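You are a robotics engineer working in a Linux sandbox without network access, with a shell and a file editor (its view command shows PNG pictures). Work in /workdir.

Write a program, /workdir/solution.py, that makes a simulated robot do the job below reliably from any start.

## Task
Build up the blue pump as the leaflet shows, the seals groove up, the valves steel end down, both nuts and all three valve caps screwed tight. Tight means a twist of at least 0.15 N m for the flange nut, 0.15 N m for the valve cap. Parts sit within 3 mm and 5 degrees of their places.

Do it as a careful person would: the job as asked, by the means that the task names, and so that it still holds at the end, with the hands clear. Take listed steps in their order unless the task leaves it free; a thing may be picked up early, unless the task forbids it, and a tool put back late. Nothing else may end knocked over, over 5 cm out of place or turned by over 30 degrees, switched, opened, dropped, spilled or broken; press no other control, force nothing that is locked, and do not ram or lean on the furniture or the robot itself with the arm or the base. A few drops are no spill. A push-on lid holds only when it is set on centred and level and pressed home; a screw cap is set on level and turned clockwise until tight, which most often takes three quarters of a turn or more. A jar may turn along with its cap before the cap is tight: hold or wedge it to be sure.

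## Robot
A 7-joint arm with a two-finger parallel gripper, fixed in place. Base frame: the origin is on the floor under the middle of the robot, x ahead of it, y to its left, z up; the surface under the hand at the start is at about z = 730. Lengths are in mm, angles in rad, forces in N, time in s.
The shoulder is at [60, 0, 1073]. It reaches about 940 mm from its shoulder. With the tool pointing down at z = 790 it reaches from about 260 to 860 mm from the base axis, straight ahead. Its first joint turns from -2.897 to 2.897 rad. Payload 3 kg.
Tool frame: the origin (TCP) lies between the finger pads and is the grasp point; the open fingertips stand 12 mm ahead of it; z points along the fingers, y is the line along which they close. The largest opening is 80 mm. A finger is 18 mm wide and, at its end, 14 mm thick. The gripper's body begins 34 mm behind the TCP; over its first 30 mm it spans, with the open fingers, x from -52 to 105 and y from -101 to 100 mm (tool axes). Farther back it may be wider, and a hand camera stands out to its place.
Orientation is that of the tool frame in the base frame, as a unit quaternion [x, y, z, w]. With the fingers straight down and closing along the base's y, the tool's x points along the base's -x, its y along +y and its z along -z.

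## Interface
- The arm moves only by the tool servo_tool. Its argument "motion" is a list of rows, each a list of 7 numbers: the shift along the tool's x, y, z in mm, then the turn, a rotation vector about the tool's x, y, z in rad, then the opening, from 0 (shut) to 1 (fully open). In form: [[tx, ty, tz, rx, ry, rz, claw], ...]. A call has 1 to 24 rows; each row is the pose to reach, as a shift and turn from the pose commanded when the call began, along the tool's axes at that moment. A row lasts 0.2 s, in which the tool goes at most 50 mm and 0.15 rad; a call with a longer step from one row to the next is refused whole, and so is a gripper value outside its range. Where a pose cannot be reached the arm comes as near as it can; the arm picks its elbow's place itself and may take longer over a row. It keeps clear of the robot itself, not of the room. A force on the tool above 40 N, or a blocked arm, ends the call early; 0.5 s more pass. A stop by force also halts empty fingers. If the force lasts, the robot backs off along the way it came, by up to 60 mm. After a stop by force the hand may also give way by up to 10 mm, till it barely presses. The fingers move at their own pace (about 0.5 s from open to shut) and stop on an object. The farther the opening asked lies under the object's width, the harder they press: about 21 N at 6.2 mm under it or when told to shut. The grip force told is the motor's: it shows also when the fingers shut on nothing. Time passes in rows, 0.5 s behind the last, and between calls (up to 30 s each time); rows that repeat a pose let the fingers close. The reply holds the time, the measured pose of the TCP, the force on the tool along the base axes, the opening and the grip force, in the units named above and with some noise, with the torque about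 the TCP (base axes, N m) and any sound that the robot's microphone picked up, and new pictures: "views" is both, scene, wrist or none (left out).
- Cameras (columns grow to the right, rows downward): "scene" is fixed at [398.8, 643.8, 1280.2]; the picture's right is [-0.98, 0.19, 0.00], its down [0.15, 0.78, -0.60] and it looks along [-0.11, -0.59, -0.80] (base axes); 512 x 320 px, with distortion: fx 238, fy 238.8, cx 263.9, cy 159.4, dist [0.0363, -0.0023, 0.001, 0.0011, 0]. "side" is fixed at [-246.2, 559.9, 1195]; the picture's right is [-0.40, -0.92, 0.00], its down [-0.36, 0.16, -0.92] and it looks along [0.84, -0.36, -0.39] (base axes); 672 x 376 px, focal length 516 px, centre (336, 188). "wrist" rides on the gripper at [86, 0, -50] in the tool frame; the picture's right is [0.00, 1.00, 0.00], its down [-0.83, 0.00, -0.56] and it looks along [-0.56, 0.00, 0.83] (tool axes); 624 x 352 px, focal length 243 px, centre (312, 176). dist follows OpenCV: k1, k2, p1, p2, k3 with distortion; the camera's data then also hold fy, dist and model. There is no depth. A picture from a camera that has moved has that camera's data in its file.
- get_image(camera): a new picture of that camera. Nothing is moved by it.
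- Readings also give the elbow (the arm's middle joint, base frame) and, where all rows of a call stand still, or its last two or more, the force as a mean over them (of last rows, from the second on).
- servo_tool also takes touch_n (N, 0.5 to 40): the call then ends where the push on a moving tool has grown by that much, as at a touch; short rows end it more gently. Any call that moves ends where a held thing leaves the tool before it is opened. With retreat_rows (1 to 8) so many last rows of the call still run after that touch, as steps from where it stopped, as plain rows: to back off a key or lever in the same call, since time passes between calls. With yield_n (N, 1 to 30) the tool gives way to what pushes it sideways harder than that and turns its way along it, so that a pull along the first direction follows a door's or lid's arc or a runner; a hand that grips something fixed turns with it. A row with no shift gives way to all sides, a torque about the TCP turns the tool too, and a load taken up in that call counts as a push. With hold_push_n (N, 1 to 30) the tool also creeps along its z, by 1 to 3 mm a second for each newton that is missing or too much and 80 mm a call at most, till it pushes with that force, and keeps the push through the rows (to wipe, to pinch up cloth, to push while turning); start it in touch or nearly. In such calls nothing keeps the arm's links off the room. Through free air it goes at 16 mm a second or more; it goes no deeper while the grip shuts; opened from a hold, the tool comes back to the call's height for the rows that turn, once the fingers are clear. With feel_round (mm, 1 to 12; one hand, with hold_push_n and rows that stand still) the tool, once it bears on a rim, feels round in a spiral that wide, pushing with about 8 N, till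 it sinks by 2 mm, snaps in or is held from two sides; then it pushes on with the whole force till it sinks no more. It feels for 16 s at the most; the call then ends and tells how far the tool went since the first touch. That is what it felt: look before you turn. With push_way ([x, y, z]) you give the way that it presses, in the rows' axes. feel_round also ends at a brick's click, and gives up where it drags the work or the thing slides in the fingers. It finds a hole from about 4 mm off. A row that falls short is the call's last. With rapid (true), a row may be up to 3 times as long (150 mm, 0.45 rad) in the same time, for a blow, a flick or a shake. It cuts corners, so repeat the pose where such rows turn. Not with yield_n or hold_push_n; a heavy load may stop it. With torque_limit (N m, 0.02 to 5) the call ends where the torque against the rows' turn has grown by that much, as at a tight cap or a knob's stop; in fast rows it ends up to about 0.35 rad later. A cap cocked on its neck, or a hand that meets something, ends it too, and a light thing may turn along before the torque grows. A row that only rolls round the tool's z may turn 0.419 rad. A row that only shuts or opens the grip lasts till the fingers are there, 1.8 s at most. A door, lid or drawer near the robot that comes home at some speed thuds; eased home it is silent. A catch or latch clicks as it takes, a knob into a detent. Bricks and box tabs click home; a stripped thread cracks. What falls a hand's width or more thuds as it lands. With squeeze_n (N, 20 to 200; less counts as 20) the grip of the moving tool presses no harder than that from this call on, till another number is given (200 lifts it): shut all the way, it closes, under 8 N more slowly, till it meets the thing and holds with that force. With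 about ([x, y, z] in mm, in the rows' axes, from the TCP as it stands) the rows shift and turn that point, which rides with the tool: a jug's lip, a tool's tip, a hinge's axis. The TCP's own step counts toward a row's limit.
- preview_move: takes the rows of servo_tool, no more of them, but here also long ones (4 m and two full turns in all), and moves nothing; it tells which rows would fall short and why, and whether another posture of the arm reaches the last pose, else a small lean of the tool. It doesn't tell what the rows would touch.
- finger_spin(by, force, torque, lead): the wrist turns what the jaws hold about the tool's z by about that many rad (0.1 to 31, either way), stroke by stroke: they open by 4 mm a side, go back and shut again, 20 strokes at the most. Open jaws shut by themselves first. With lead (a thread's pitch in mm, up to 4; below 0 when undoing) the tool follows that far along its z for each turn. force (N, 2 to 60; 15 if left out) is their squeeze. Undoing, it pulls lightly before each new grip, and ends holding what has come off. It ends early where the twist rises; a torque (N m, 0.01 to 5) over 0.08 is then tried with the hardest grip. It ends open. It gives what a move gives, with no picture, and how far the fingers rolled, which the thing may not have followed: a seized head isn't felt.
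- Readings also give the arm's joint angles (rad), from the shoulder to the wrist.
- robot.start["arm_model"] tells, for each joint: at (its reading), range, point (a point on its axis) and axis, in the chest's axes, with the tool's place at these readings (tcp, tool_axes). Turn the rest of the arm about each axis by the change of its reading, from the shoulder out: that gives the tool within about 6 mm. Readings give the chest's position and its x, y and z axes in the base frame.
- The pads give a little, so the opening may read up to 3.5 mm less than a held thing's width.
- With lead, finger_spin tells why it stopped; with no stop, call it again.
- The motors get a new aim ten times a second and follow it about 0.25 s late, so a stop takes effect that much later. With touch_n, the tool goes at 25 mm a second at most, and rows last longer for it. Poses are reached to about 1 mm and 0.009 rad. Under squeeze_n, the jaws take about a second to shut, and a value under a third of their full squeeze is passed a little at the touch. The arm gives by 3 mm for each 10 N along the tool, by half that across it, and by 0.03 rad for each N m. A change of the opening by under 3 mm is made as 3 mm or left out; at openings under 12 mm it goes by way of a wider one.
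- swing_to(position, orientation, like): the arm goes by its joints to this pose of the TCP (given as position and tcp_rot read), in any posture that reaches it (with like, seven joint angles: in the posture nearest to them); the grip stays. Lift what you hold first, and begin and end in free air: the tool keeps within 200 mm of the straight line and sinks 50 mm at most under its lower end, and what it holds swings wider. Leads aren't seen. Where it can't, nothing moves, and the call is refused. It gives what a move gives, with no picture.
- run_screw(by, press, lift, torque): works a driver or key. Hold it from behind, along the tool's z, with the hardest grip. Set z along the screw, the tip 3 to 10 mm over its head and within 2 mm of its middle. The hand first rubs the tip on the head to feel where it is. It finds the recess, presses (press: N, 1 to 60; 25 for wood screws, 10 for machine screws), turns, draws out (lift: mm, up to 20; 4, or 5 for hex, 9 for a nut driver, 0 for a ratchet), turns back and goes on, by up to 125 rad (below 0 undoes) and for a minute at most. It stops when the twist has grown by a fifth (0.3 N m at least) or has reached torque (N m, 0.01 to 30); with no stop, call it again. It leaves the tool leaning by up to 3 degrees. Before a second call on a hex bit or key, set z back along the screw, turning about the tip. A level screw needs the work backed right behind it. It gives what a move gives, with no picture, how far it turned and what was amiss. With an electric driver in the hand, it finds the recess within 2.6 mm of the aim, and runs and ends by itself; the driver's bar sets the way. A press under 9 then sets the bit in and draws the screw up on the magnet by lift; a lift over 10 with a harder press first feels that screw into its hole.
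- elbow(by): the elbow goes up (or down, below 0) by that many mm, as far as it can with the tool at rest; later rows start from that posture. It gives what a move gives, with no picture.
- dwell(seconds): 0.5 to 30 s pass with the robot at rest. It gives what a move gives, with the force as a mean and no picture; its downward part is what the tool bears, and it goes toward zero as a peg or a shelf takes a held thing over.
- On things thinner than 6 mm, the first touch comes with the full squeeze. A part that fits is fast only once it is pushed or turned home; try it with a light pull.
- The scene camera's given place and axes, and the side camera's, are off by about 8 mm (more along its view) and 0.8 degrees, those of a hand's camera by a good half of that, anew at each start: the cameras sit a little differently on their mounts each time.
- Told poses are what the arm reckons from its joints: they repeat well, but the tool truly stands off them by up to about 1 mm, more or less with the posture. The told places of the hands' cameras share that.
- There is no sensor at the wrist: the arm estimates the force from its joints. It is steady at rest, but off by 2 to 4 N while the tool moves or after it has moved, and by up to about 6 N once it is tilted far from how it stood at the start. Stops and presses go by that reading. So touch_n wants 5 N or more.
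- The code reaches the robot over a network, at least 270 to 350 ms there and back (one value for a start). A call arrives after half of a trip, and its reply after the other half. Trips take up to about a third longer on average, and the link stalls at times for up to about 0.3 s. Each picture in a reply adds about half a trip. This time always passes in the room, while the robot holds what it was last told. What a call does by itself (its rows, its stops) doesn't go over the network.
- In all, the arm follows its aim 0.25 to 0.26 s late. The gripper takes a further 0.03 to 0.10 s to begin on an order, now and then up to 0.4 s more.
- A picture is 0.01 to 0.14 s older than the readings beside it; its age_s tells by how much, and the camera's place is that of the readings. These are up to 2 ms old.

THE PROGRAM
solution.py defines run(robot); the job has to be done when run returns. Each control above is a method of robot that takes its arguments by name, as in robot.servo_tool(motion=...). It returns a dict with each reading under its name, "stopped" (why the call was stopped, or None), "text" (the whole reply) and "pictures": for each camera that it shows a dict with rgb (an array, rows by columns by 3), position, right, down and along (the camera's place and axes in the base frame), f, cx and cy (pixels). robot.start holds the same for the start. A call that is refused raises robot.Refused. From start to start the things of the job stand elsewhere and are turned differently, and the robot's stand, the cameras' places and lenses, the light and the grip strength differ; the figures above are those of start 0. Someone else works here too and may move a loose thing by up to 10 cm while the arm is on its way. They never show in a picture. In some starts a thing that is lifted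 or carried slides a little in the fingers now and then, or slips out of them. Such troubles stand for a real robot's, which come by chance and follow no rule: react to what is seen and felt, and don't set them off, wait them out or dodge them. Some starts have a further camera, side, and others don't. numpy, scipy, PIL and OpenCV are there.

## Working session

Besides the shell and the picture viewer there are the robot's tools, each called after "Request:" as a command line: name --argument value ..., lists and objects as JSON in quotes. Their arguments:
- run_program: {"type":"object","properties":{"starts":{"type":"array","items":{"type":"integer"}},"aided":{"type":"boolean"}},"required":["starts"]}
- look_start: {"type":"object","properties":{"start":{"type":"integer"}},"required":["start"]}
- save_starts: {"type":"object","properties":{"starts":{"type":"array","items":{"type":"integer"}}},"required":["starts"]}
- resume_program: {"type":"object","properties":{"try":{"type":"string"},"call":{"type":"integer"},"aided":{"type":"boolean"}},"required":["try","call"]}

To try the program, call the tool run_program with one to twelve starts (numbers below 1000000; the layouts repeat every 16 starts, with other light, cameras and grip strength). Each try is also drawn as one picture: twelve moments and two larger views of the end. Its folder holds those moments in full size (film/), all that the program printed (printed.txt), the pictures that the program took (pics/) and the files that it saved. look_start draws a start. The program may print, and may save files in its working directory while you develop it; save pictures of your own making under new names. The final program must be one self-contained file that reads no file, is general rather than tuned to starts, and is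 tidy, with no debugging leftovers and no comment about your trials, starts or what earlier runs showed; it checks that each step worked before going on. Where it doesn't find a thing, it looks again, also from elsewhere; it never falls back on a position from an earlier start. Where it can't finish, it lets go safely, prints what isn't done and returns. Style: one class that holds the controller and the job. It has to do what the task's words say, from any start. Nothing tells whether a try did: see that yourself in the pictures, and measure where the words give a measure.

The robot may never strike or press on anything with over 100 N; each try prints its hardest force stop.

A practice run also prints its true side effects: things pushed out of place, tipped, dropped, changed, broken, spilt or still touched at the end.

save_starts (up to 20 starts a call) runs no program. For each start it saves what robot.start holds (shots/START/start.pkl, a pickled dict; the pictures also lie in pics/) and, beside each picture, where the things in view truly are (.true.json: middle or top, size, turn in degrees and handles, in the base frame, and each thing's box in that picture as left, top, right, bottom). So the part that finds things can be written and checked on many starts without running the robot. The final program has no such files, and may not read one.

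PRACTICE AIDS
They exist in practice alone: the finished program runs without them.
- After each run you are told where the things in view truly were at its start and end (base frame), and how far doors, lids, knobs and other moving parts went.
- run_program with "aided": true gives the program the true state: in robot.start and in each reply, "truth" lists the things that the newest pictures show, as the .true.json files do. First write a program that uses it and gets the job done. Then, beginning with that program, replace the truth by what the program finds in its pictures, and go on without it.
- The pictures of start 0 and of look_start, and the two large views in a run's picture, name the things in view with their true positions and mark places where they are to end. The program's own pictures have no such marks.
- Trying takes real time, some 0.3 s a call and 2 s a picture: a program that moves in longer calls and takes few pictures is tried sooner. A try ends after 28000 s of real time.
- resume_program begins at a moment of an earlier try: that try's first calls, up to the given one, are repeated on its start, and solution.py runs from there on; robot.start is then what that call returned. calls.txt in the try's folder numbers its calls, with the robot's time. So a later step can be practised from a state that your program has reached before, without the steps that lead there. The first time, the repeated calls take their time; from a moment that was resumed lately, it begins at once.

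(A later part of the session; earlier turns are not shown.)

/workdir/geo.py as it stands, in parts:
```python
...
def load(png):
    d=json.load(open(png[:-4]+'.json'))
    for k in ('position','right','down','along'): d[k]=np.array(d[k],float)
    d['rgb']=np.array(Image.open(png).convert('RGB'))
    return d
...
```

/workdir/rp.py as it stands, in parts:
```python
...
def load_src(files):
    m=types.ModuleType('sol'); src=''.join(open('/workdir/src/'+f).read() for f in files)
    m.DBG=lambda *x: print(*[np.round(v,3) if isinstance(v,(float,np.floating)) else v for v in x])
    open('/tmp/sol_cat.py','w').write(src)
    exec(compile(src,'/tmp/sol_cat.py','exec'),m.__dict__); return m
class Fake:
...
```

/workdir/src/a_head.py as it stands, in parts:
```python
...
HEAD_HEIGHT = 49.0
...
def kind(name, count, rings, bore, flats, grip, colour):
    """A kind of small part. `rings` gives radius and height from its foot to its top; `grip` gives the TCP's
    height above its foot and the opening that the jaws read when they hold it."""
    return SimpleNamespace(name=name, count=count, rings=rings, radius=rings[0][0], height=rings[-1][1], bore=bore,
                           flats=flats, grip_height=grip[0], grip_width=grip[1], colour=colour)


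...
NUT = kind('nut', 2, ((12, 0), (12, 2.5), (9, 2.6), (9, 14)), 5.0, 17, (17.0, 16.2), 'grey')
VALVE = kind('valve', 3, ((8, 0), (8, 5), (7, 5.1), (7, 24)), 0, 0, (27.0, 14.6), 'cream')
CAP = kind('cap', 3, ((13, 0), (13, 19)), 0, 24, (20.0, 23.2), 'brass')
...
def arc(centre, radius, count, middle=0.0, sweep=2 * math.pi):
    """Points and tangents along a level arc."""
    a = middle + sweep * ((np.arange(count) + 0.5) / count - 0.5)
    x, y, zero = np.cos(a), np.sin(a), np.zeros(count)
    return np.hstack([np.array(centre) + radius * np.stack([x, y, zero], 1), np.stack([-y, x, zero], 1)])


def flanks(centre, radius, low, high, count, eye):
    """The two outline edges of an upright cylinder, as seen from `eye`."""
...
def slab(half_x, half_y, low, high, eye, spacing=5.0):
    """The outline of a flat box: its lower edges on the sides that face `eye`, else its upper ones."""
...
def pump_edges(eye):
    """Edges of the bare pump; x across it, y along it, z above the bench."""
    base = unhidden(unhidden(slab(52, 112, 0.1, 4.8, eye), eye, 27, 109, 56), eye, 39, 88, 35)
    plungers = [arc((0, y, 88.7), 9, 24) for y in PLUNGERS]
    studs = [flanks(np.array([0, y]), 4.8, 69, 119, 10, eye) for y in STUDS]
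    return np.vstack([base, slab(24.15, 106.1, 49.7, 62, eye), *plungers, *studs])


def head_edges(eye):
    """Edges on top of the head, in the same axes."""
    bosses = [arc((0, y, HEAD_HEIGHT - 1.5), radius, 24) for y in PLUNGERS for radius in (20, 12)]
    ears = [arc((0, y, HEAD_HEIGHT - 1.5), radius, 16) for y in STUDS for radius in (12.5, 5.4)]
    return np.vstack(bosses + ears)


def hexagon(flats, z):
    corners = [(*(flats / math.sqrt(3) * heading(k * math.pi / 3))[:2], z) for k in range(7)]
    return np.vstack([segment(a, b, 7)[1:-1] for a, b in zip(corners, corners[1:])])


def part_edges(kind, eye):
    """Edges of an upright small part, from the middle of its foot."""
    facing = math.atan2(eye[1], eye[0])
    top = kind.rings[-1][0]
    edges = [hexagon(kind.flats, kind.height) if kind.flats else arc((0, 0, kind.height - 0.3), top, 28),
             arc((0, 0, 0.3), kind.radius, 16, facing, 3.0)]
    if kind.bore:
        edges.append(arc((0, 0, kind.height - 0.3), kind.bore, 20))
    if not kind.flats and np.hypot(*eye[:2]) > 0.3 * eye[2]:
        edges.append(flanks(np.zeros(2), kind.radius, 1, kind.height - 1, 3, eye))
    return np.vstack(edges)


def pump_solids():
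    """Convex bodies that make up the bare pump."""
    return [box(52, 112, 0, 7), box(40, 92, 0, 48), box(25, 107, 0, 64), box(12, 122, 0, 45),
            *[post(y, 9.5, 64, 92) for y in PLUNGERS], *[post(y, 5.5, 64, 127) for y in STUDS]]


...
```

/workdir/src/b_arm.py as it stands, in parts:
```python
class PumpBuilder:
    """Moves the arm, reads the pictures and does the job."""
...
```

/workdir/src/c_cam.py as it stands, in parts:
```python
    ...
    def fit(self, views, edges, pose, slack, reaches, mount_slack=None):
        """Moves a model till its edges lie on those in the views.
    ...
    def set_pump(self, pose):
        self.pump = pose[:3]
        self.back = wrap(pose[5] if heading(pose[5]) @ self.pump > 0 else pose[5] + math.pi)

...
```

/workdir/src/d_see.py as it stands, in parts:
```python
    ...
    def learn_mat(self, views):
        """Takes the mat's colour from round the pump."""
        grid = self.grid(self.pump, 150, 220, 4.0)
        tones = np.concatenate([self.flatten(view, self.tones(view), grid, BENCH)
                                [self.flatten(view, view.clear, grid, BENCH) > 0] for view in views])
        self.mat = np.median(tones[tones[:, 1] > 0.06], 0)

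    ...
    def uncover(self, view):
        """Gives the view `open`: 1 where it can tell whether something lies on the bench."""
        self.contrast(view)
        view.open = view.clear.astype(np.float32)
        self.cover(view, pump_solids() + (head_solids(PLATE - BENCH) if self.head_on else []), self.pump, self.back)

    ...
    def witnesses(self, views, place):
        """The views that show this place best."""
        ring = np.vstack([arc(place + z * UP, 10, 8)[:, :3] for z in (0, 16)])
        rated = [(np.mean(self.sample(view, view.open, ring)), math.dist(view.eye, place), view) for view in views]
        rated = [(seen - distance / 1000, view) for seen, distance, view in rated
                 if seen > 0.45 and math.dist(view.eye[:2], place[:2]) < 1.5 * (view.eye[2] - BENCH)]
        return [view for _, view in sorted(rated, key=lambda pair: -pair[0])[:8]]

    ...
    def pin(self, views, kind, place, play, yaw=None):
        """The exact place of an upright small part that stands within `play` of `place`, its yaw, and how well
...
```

View /workdir/v/m.png

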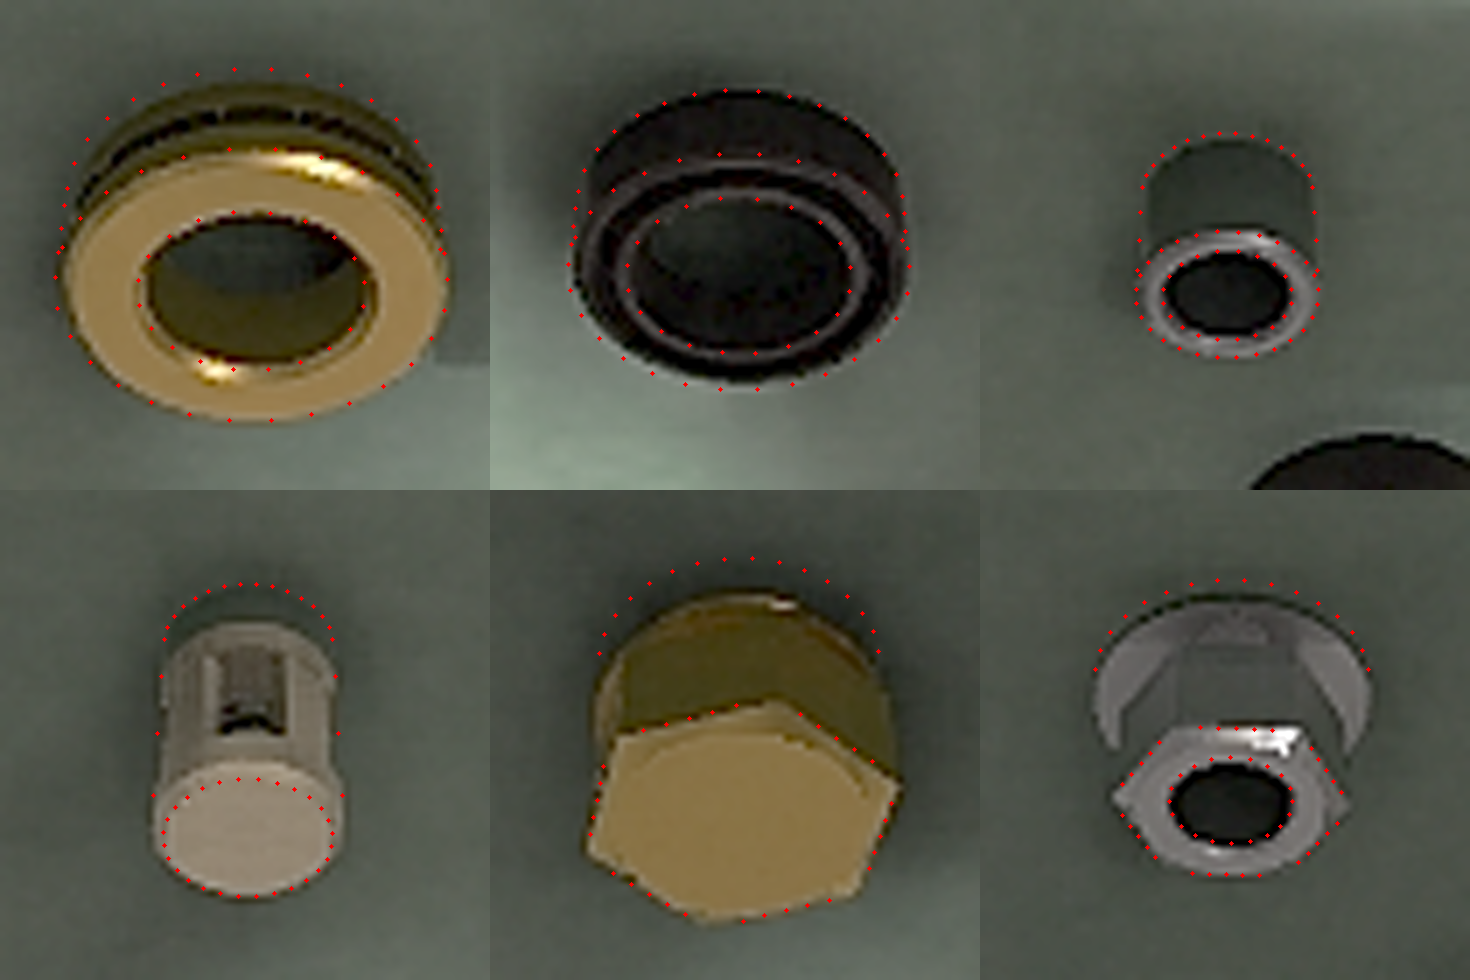

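```bash
cd /workdir && cat > t13.py <<'EOF'
from rp import *
import collections
S=load_src(['a_head.py','b_arm.py','c_cam.py','d_see.py'])
D=pickle.load(open('v/ds.pkl','rb'))
NM={'hollow dowel':S.DOWEL,'seal retainer':S.RETAINER,'cup seal':S.SEAL,'flange nut':S.NUT,'cage valve':S.VALVE,'valve cap':S.CAP}
R=collections.defaultdict(list); Z0=float(sys.argv[1])
for s,d in D.items():
    job=S.PumpBuilder(Fake(d['run'])); job.set_pump(d['pose']); job.mount=d['mount']; job.head_on=False
    V=d['views'][1:]; job.learn_mat(V[:6])
    for v in V: job.uncover(v)
    t=d['truth'][0]; c=np.array([*t['centre'][:2],730]); yaw=np.radians(t['yaw']+90)
    pose,sh=job.fit(V[:6]+V[14:],S.head_edges,[*c,0,0,yaw],[5,5,5,0,0,.06],(3,2,2)); R['head'].append([pose[2]-730,sh,0])
    for t in d['truth'][1:]:
        K=NM[t['name']]; c=np.array([*t['centre'][:2],Z0]); W=job.witnesses(V,c)
        top=lambda eye:S.part_edges(K,eye)[:30 if K.flats else 28]
        p,y,m,sh=job.pin(W,K,c,1.5)
        pose,sh=job.fit(W,top,[*p,0,0,y],[2,2,3,0,0,.1*bool(K.flats)],(2,1.5,1.5))
        R[K.name+' top'].append([pose[2]-730,sh,np.hypot(*(pose[:2]-c[:2]))])
        if K.bore:
            pose,sh=job.fit(W,lambda eye:S.arc((0,0,K.height-.3),K.bore,20),[*p,0,0,y],[2,2,3,0,0,0],(2,1.5,1.5))
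            R[K.name+' bore'].append([pose[2]-730,sh,np.hypot(*(pose[:2]-c[:2]))])
        pose,sh=job.fit(W,lambda eye:S.arc((0,0,.3),K.radius,16,np.arctan2(eye[1],eye[0]),2.),[*p,0,0,y],[.01,.01,3,0,0,0],(2,1.5,1.5))
        R[K.name+' foot'].append([pose[2]-730,sh,0])
for k,v in R.items():
    v=np.array(v); print(k.ljust(14),np.median(v,0),'sd z',v[:,0].std().round(2))
EOF
python3 t13.py 728
```

```text
bash:  4056 Killed                     python3 t13.py 728
```

```bash
cd /workdir && free -m | head -2; cat /sys/fs/cgroup/memory.max 2>/dev/null; sed -i 's/^for s,d in D.items():/for s in list(D):\n    d=D.pop(s)/' t13.py t9.py && python3 t13.py 728
```

```text
               total        used        free      shared  buff/cache   available
Mem:            3984         241        3844          13          45        3743
head           [-0.446  0.907  0.   ] sd z 0.21
dowel top      [-1.941  0.801  0.762] sd z 0.44
dowel bore     [-1.668  0.953  0.776] sd z 0.42
dowel foot     [-1.59   0.984  0.   ] sd z 0.28
retainer top   [-2.286  0.822  0.905] sd z 0.4
retainer bore  [-2.088  0.844  0.739] sd z 0.35
retainer foot  [-1.345  0.871  0.   ] sd z 0.55
seal top       [-2.622  0.924  0.767] sd z 0.42
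seal bore      [-2.35   0.863  0.799] sd z 0.38
seal foot      [-0.894  1.     0.   ] sd z 0.43
valve top      [-1.731  0.586  0.903] sd z 0.33
valve foot     [-1.923  0.922  0.   ] sd z 0.16
nut top        [-2.673  0.797  0.924] sd z 0.43
nut bore       [-2.001  0.928  0.787] sd z 0.33
nut foot       [-1.789  0.795  0.   ] sd z 0.97
cap top        [-2.852  0.892  0.86 ] sd z 0.5
cap foot       [-1.619  0.457  0.   ] sd z 0.71
```

```bash
cd /workdir && python3 - <<'EOF'
s=open('src/a_head.py').read()
s=s.replace("slab(52, 112, 0.1, 4.8, eye), eye, 27, 109, 56), eye, 39, 88, 35)","slab(52, 112, 2, 6.7, eye), eye, 27, 109, 58), eye, 39, 88, 37)")
s=s.replace("arc((0, y, 88.7), 9, 24)","arc((0, y, 90.6), 9, 24)").replace("4.8, 69, 119, 10, eye)","4.8, 71, 121, 10, eye)").replace("slab(24.15, 106.1, 49.7, 62, eye)","slab(24.15, 106.1, 51.6, 63.9, eye)")
s=s.replace("arc((0, y, HEAD_HEIGHT - 1.5), radius","arc((0, y, HEAD_HEIGHT), radius")
old=s[s.index("def part_edges("):s.index("def pump_solids")]
new='''def part_edges(kind, eye):
    """Edges of an upright small part, from the middle of its foot."""
    top = kind.rings[-1][0]
    edges = [hexagon(kind.flats, kind.height - 0.85) if kind.flats else arc((0, 0, kind.height - 0.6), top, 28)]
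    if kind is not CAP:
        edges.append(arc((0, 0, 0.7), kind.radius, 14, math.atan2(eye[1], eye[0]), 2.8))
    if kind.bore:
        edges.append(arc((0, 0, kind.height - 0.4), kind.bore, 20))
    if not kind.flats and np.hypot(*eye[:2]) > 0.3 * eye[2]:
        edges.append(flanks(np.zeros(2), top, 1, kind.height - 1, 3, eye))
    return np.vstack(edges)


'''
s=s.replace(old,new).replace("((8, 0), (8, 5), (7, 5.1), (7, 24))","((8, 0), (7.6, 24))")
open('src/a_head.py','w').write(s)
EOF
python3 mkds.py | cut -c1-42 | paste - - - -; python3 t13.py 730; python3 t12.py
```

```text
0 [575.111 336.122 730.   ] 45.1 0.83 27 {	1 [595.003 -69.615 730.   ] 0.1 0.82 27 {'	2 [ 406.054 -505.196  730.   ] -45.2 0.81 	3 [505.809 336.163 730.   ] 45.1 0.82 27 {
4 [471.067 370.833 730.   ] 45.1 0.77 27 {	5 [ 595.475 -168.632  730.   ] 0.1 0.81 27	6 [ 442.5   -470.457  730.   ] -45.0 0.78 	7 [495.38  -70.283 730.   ] -0.0 0.75 27 {
8 [434.943 406.887 730.   ] 45.1 0.8 27 {'	9 [320.455 544.359 730.   ] 89.8 0.74 27 {	10 [ 544.815 -170.297  730.   ] -0.0 0.84 	11 [470.501 371.276 730.   ] 45.0 0.84 27 
12 [470.255 300.894 730.   ] 45.1 0.7 27 {	13 [399.808 371.625 730.   ] 45.0 0.86 27 	14 [542.017 299.867 730.   ] 45.0 0.78 27 	15 [541.465 371.298 730.   ] 45.0 0.79 27 
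{}			
head           [-0.026  0.89   0.   ] sd z 0.24
dowel top      [0.314 0.781 0.62 ] sd z 0.52
dowel bore     [0.078 0.906 0.645] sd z 0.52
dowel foot     [0.386 0.977 0.   ] sd z 0.26
retainer top   [-0.33   0.808  0.857] sd z 0.38
retainer bore  [-0.294  0.853  0.801] sd z 0.43
retainer foot  [0.605 0.887 0.   ] sd z 0.43
seal top       [-0.519  0.9    0.855] sd z 0.45
seal bore      [-0.563  0.853  0.865] sd z 0.46
seal foot      [0.788 0.992 0.   ] sd z 0.39
valve top      [0.205 0.868 0.866] sd z 0.39
valve foot     [0.522 0.945 0.   ] sd z 0.18
nut top        [-0.311  0.772  0.864] sd z 0.46
nut bore       [-0.001  0.884  0.728] sd z 0.33
nut foot       [1.222 0.936 0.   ] sd z 0.7
cap top        [-0.329  0.85   0.984] sd z 0.47
cap foot       [0.348 0.453 0.   ] sd z 0.76
retainer [-0.739  0.061  0.   ] 0.0 15.0 (np.float64(0.8308490952385982), np.float64(0.8970588235294118))
seal [-0.443  0.641  0.   ] 0.0 59.0 (np.float64(0.8027950977939522), np.float64(0.8970588235294118))
dowel [-0.095  0.398  0.   ] 0.0 27.0 (np.float64(0.8142343970149644), np.float64(0.8235294117647058))
valve [0.371 0.067 0.   ] 0.0 48.0 (np.float64(0.728311364777397), np.float64(0.7083333333333334))
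cap [-0.792  0.56   0.   ] 47.85653316697965 47.0 (np.float64(0.833031671655021), np.float64(1.0))
nut [-0.513  0.609  0.   ] 10.035423001896703 10.0 (np.float64(0.8445905211535913), np.float64(0.953125))
```

View /workdir/v/m.png

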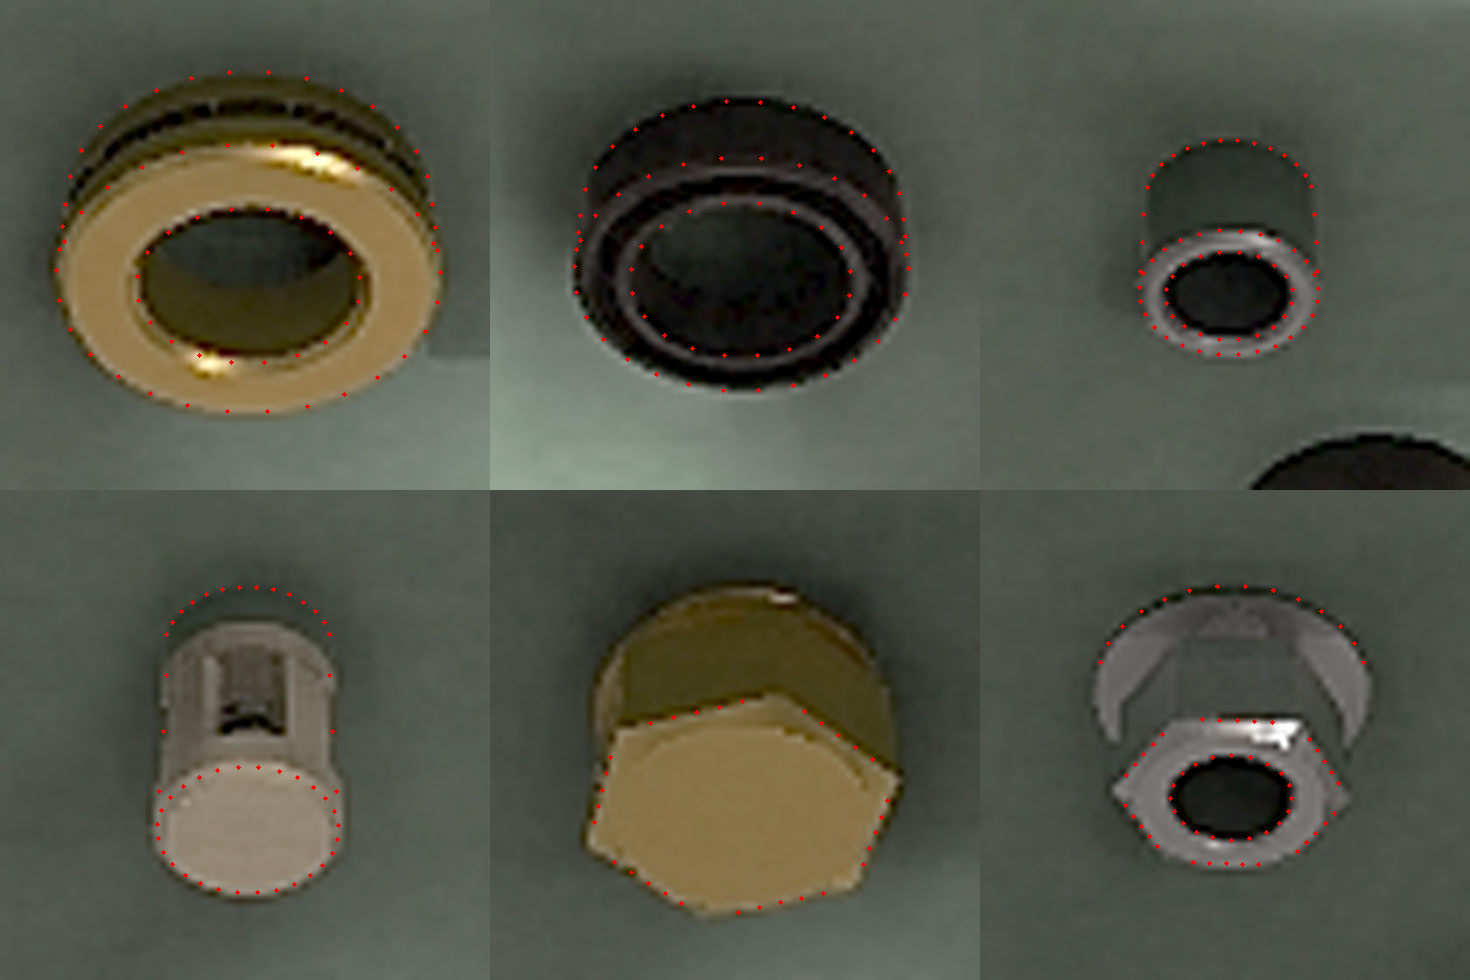

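```bash
cd /workdir && grep -n "finger_spin" -B6 -A6 exp.py | head -70; grep -h "finger_spin\|rolled" runs/01[5-9]_start1/out.txt runs/020_start1/out.txt | cut -c1-330 | tail -12
```

```text
spin t 525.0 [595.1, -161.8, 866.9] F [0.1, -1.7, -0.4] M [0.08, 0.1, -0.06] w 26.8 0.1 stops so far: 1, the hardest at 40 N | fingers rolled: 12.008 | strokes: 5
spin t 572.2 [595.1, -161.9, 864.8] F [-0.3, -3.1, 1.3] M [0.28, 0.15, 0.0] w 26.5 0.1 stops so far: 1, the hardest at 40 N | fingers rolled: 12.008 | strokes: 5
spin t 619.4 [595.1, -162.3, 861.7] F [0.3, -2.1, 0.1] M [0.13, 0.18, -0.03] w 26.5 0.1 stops so far: 1, the hardest at 40 N | fingers rolled: 12.008 | strokes: 5
spin t 673.3 [594.2, -161.2, 861.4] F [0.6, -2.5, -0.2] M [0.23, 0.27, -0.04] w 26.5 0.0 stops so far: 1, the hardest at 40 N | fingers rolled: 12.008 | strokes: 6
spin t 644.1 [595.4, -161.6, 861.1] F [-1.2, -1.7, -0.8] M [0.09, 0.05, 0.06] w 26.2 0.0 stops so far: 1, the hardest at 40 N | fingers rolled: 1.518 | strokes: 3 | stopped: the twist at the wrist rose to the torque asked for
spin t 656.5 [595.8, -161.1, 861.3] F [-0.3, -1.4, -0.1] M [0.04, 0.17, 0.02] w 26.5 0.1 stops so far: 1, the hardest at 40 N | fingers rolled: 0.017 | strokes: 2 | stopped: the twist at the wrist rose to the torque asked for
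spin t 668.5 [596.0, -161.0, 861.4] F [-1.5, -0.8, 0.2] M [0.05, -0.03, -0.01] w 26.5 0.1 stops so far: 1, the hardest at 40 N | fingers rolled: 0.035 | strokes: 2 | stopped: the twist at the wrist rose to the torque asked for
spin t 810.7 [594.9, -119.7, 867.9] F [-0.5, -1.7, 0.4] M [0.01, 0.18, 0.06] w 36.0 0.0 stops so far: 2, the hardest at 42 N | fingers rolled: 6.999 | strokes: 4
spin t 855.3 [594.7, -118.7, 865.2] F [1.1, -1.2, 1.8] M [0.16, 0.29, 0.09] w 36.0 0.0 stops so far: 2, the hardest at 42 N | fingers rolled: 6.999 | strokes: 6
spin t 896.7 [594.6, -119.0, 863.6] F [0.0, -1.9, 0.3] M [0.21, 0.26, 0.05] w 36.2 0.1 stops so far: 2, the hardest at 42 N | fingers rolled: 4.608 | strokes: 5 | stopped: the twist at the wrist rose to the torque asked for
spin t 909.2 [594.4, -118.8, 863.6] F [0.3, -0.9, 0.4] M [-0.01, 0.2, -0.05] w 36.2 0.1 stops so far: 2, the hardest at 42 N | fingers rolled: 0.017 | strokes: 2 | stopped: the twist at the wrist rose to the torque asked for
```

```bash
cd /workdir && python3 - <<'EOF'
import pickle,glob
for r in ('019','020'):
    for f in glob.glob(f'runs/{r}_start1/*.pkl'):
        c=pickle.load(open(f,'rb'))
        seen=0
        for x in c:
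            if x[0]=='finger_spin' and seen<2: print(r,x[1],{k:v for k,v in x[2].items() if k in('stopped','fingers rolled','strokes')}); seen+=1
            if x[0]=='servo_tool' and x[1].get('feel_round'): print(r,{k:v for k,v in x[1].items() if k!='motion'},x[2]['stopped'],[l for l in x[2]['text'].split('\n') if 'feel' in l or 'felt' in l or 'sank' in l])
EOF
cat exp.py | head -40; grep -h "left the tool\|held thing" runs/01*/out.txt | cut -c1-300 | head -3
```

```text
019 {'views': 'wrist', 'hold_push_n': 8, 'feel_round': 4} stopped in row 6: it sank and bears again, or is held from two sides; the commanded pose is now the measured one ['stopped in row 6: it sank and bears again, or is held from two sides; the commanded pose is now the measured one']
019 {'views': 'wrist', 'hold_push_n': 8, 'feel_round': 4} stopped in row 6: it sank and bears again, or is held from two sides; the commanded pose is now the measured one ['stopped in row 6: it sank and bears again, or is held from two sides; the commanded pose is now the measured one']
019 {'views': 'wrist', 'hold_push_n': 8, 'feel_round': 4} stopped in row 6: it sank and bears again, or is held from two sides; the commanded pose is now the measured one ['stopped in row 6: it sank and bears again, or is held from two sides; the commanded pose is now the measured one']
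019 {'by': 7, 'force': 40, 'torque': 0.3, 'lead': 1.5} {'stopped': None, 'fingers rolled': 6.999, 'strokes': 4}
019 {'by': 7, 'force': 40, 'torque': 0.3, 'lead': 1.5} {'stopped': None, 'fingers rolled': 6.999, 'strokes': 6}
def run(robot):
    a=Arm(robot)
    R0=down(np.radians(79))
    for z in (789,786,783,780,777,774):
        a.move([483.5,-130,z],R0,step=3,touch_n=8,claw=.8)
        a.grip(0); a.rep(f'grip {z}'); a.grip(64,views='wrist'); a.truth('head')
    for roll,z in ((10,768),(-15,768),(-20,766)):
        R=R0@Rot.from_euler('x',np.radians(roll)).as_matrix(); P(R[:,2])
        if R[0,2]<0: continue
        a.move([483.5,-130,800],R,step=3,claw=1)
        a.move([483.5,-130,z],R,step=2,touch_n=8); a.rep('down')
        a.grip(0,views='wrist'); a.rep(f'grip {roll}'); a.truth('head')
        a.rel([0,0,30],step=5,views='wrist'); a.rep('lift'); a.truth('head')
        a.rel([0,0,-30],step=2,touch_n=8,views='wrist'); a.rep('down'); a.truth('head')
        a.grip(80,views='wrist'); a.truth('head')
    for roll,z in ((15,768),(20,766)):
        R=R0@Rot.from_euler('x',np.radians(roll)).as_matrix(); P(R[:,2])
        if R[0,2]<0: continue
        a.move([483.5,-130,800],R,step=3,claw=1)
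        a.move([483.5,-130,z],R,step=2,touch_n=8); a.rep('down')
        a.grip(0,views='wrist'); a.rep(f'grip {roll}'); a.truth('head')
        a.rel([0,0,30],step=5,views='wrist'); a.rep('lift'); a.truth('head')
        a.rel([0,0,-30],step=2,touch_n=8,views='wrist'); a.rep('down'); a.truth('head')
        a.grip(80,views='wrist'); a.truth('head')
grip t 143.7 [617.8, 194.3, 744.2] F [-1.6, -1.8, 1.9] M [0.15, -0.09, 0.0] w 23.5 4.4 stopped in row 4: the held thing left the tool; the commanded pose is now the measured one
grip 25.5 t 143.7 [617.8, 194.6, 744.0] F [-1.5, -1.8, 1.9] M [0.15, -0.08, 0.0] w 23.5 4.5 stopped in row 3: the held thing left the tool; the commanded pose is now the measured one
grip 26 t 154.4 [617.8, 194.2, 744.3] F [-1.5, -1.6, 1.8] M [0.03, -0.06, 0.15] w 26.0 1.3 stopped in row 3: the held thing left the tool; the commanded pose is now the measured one
```

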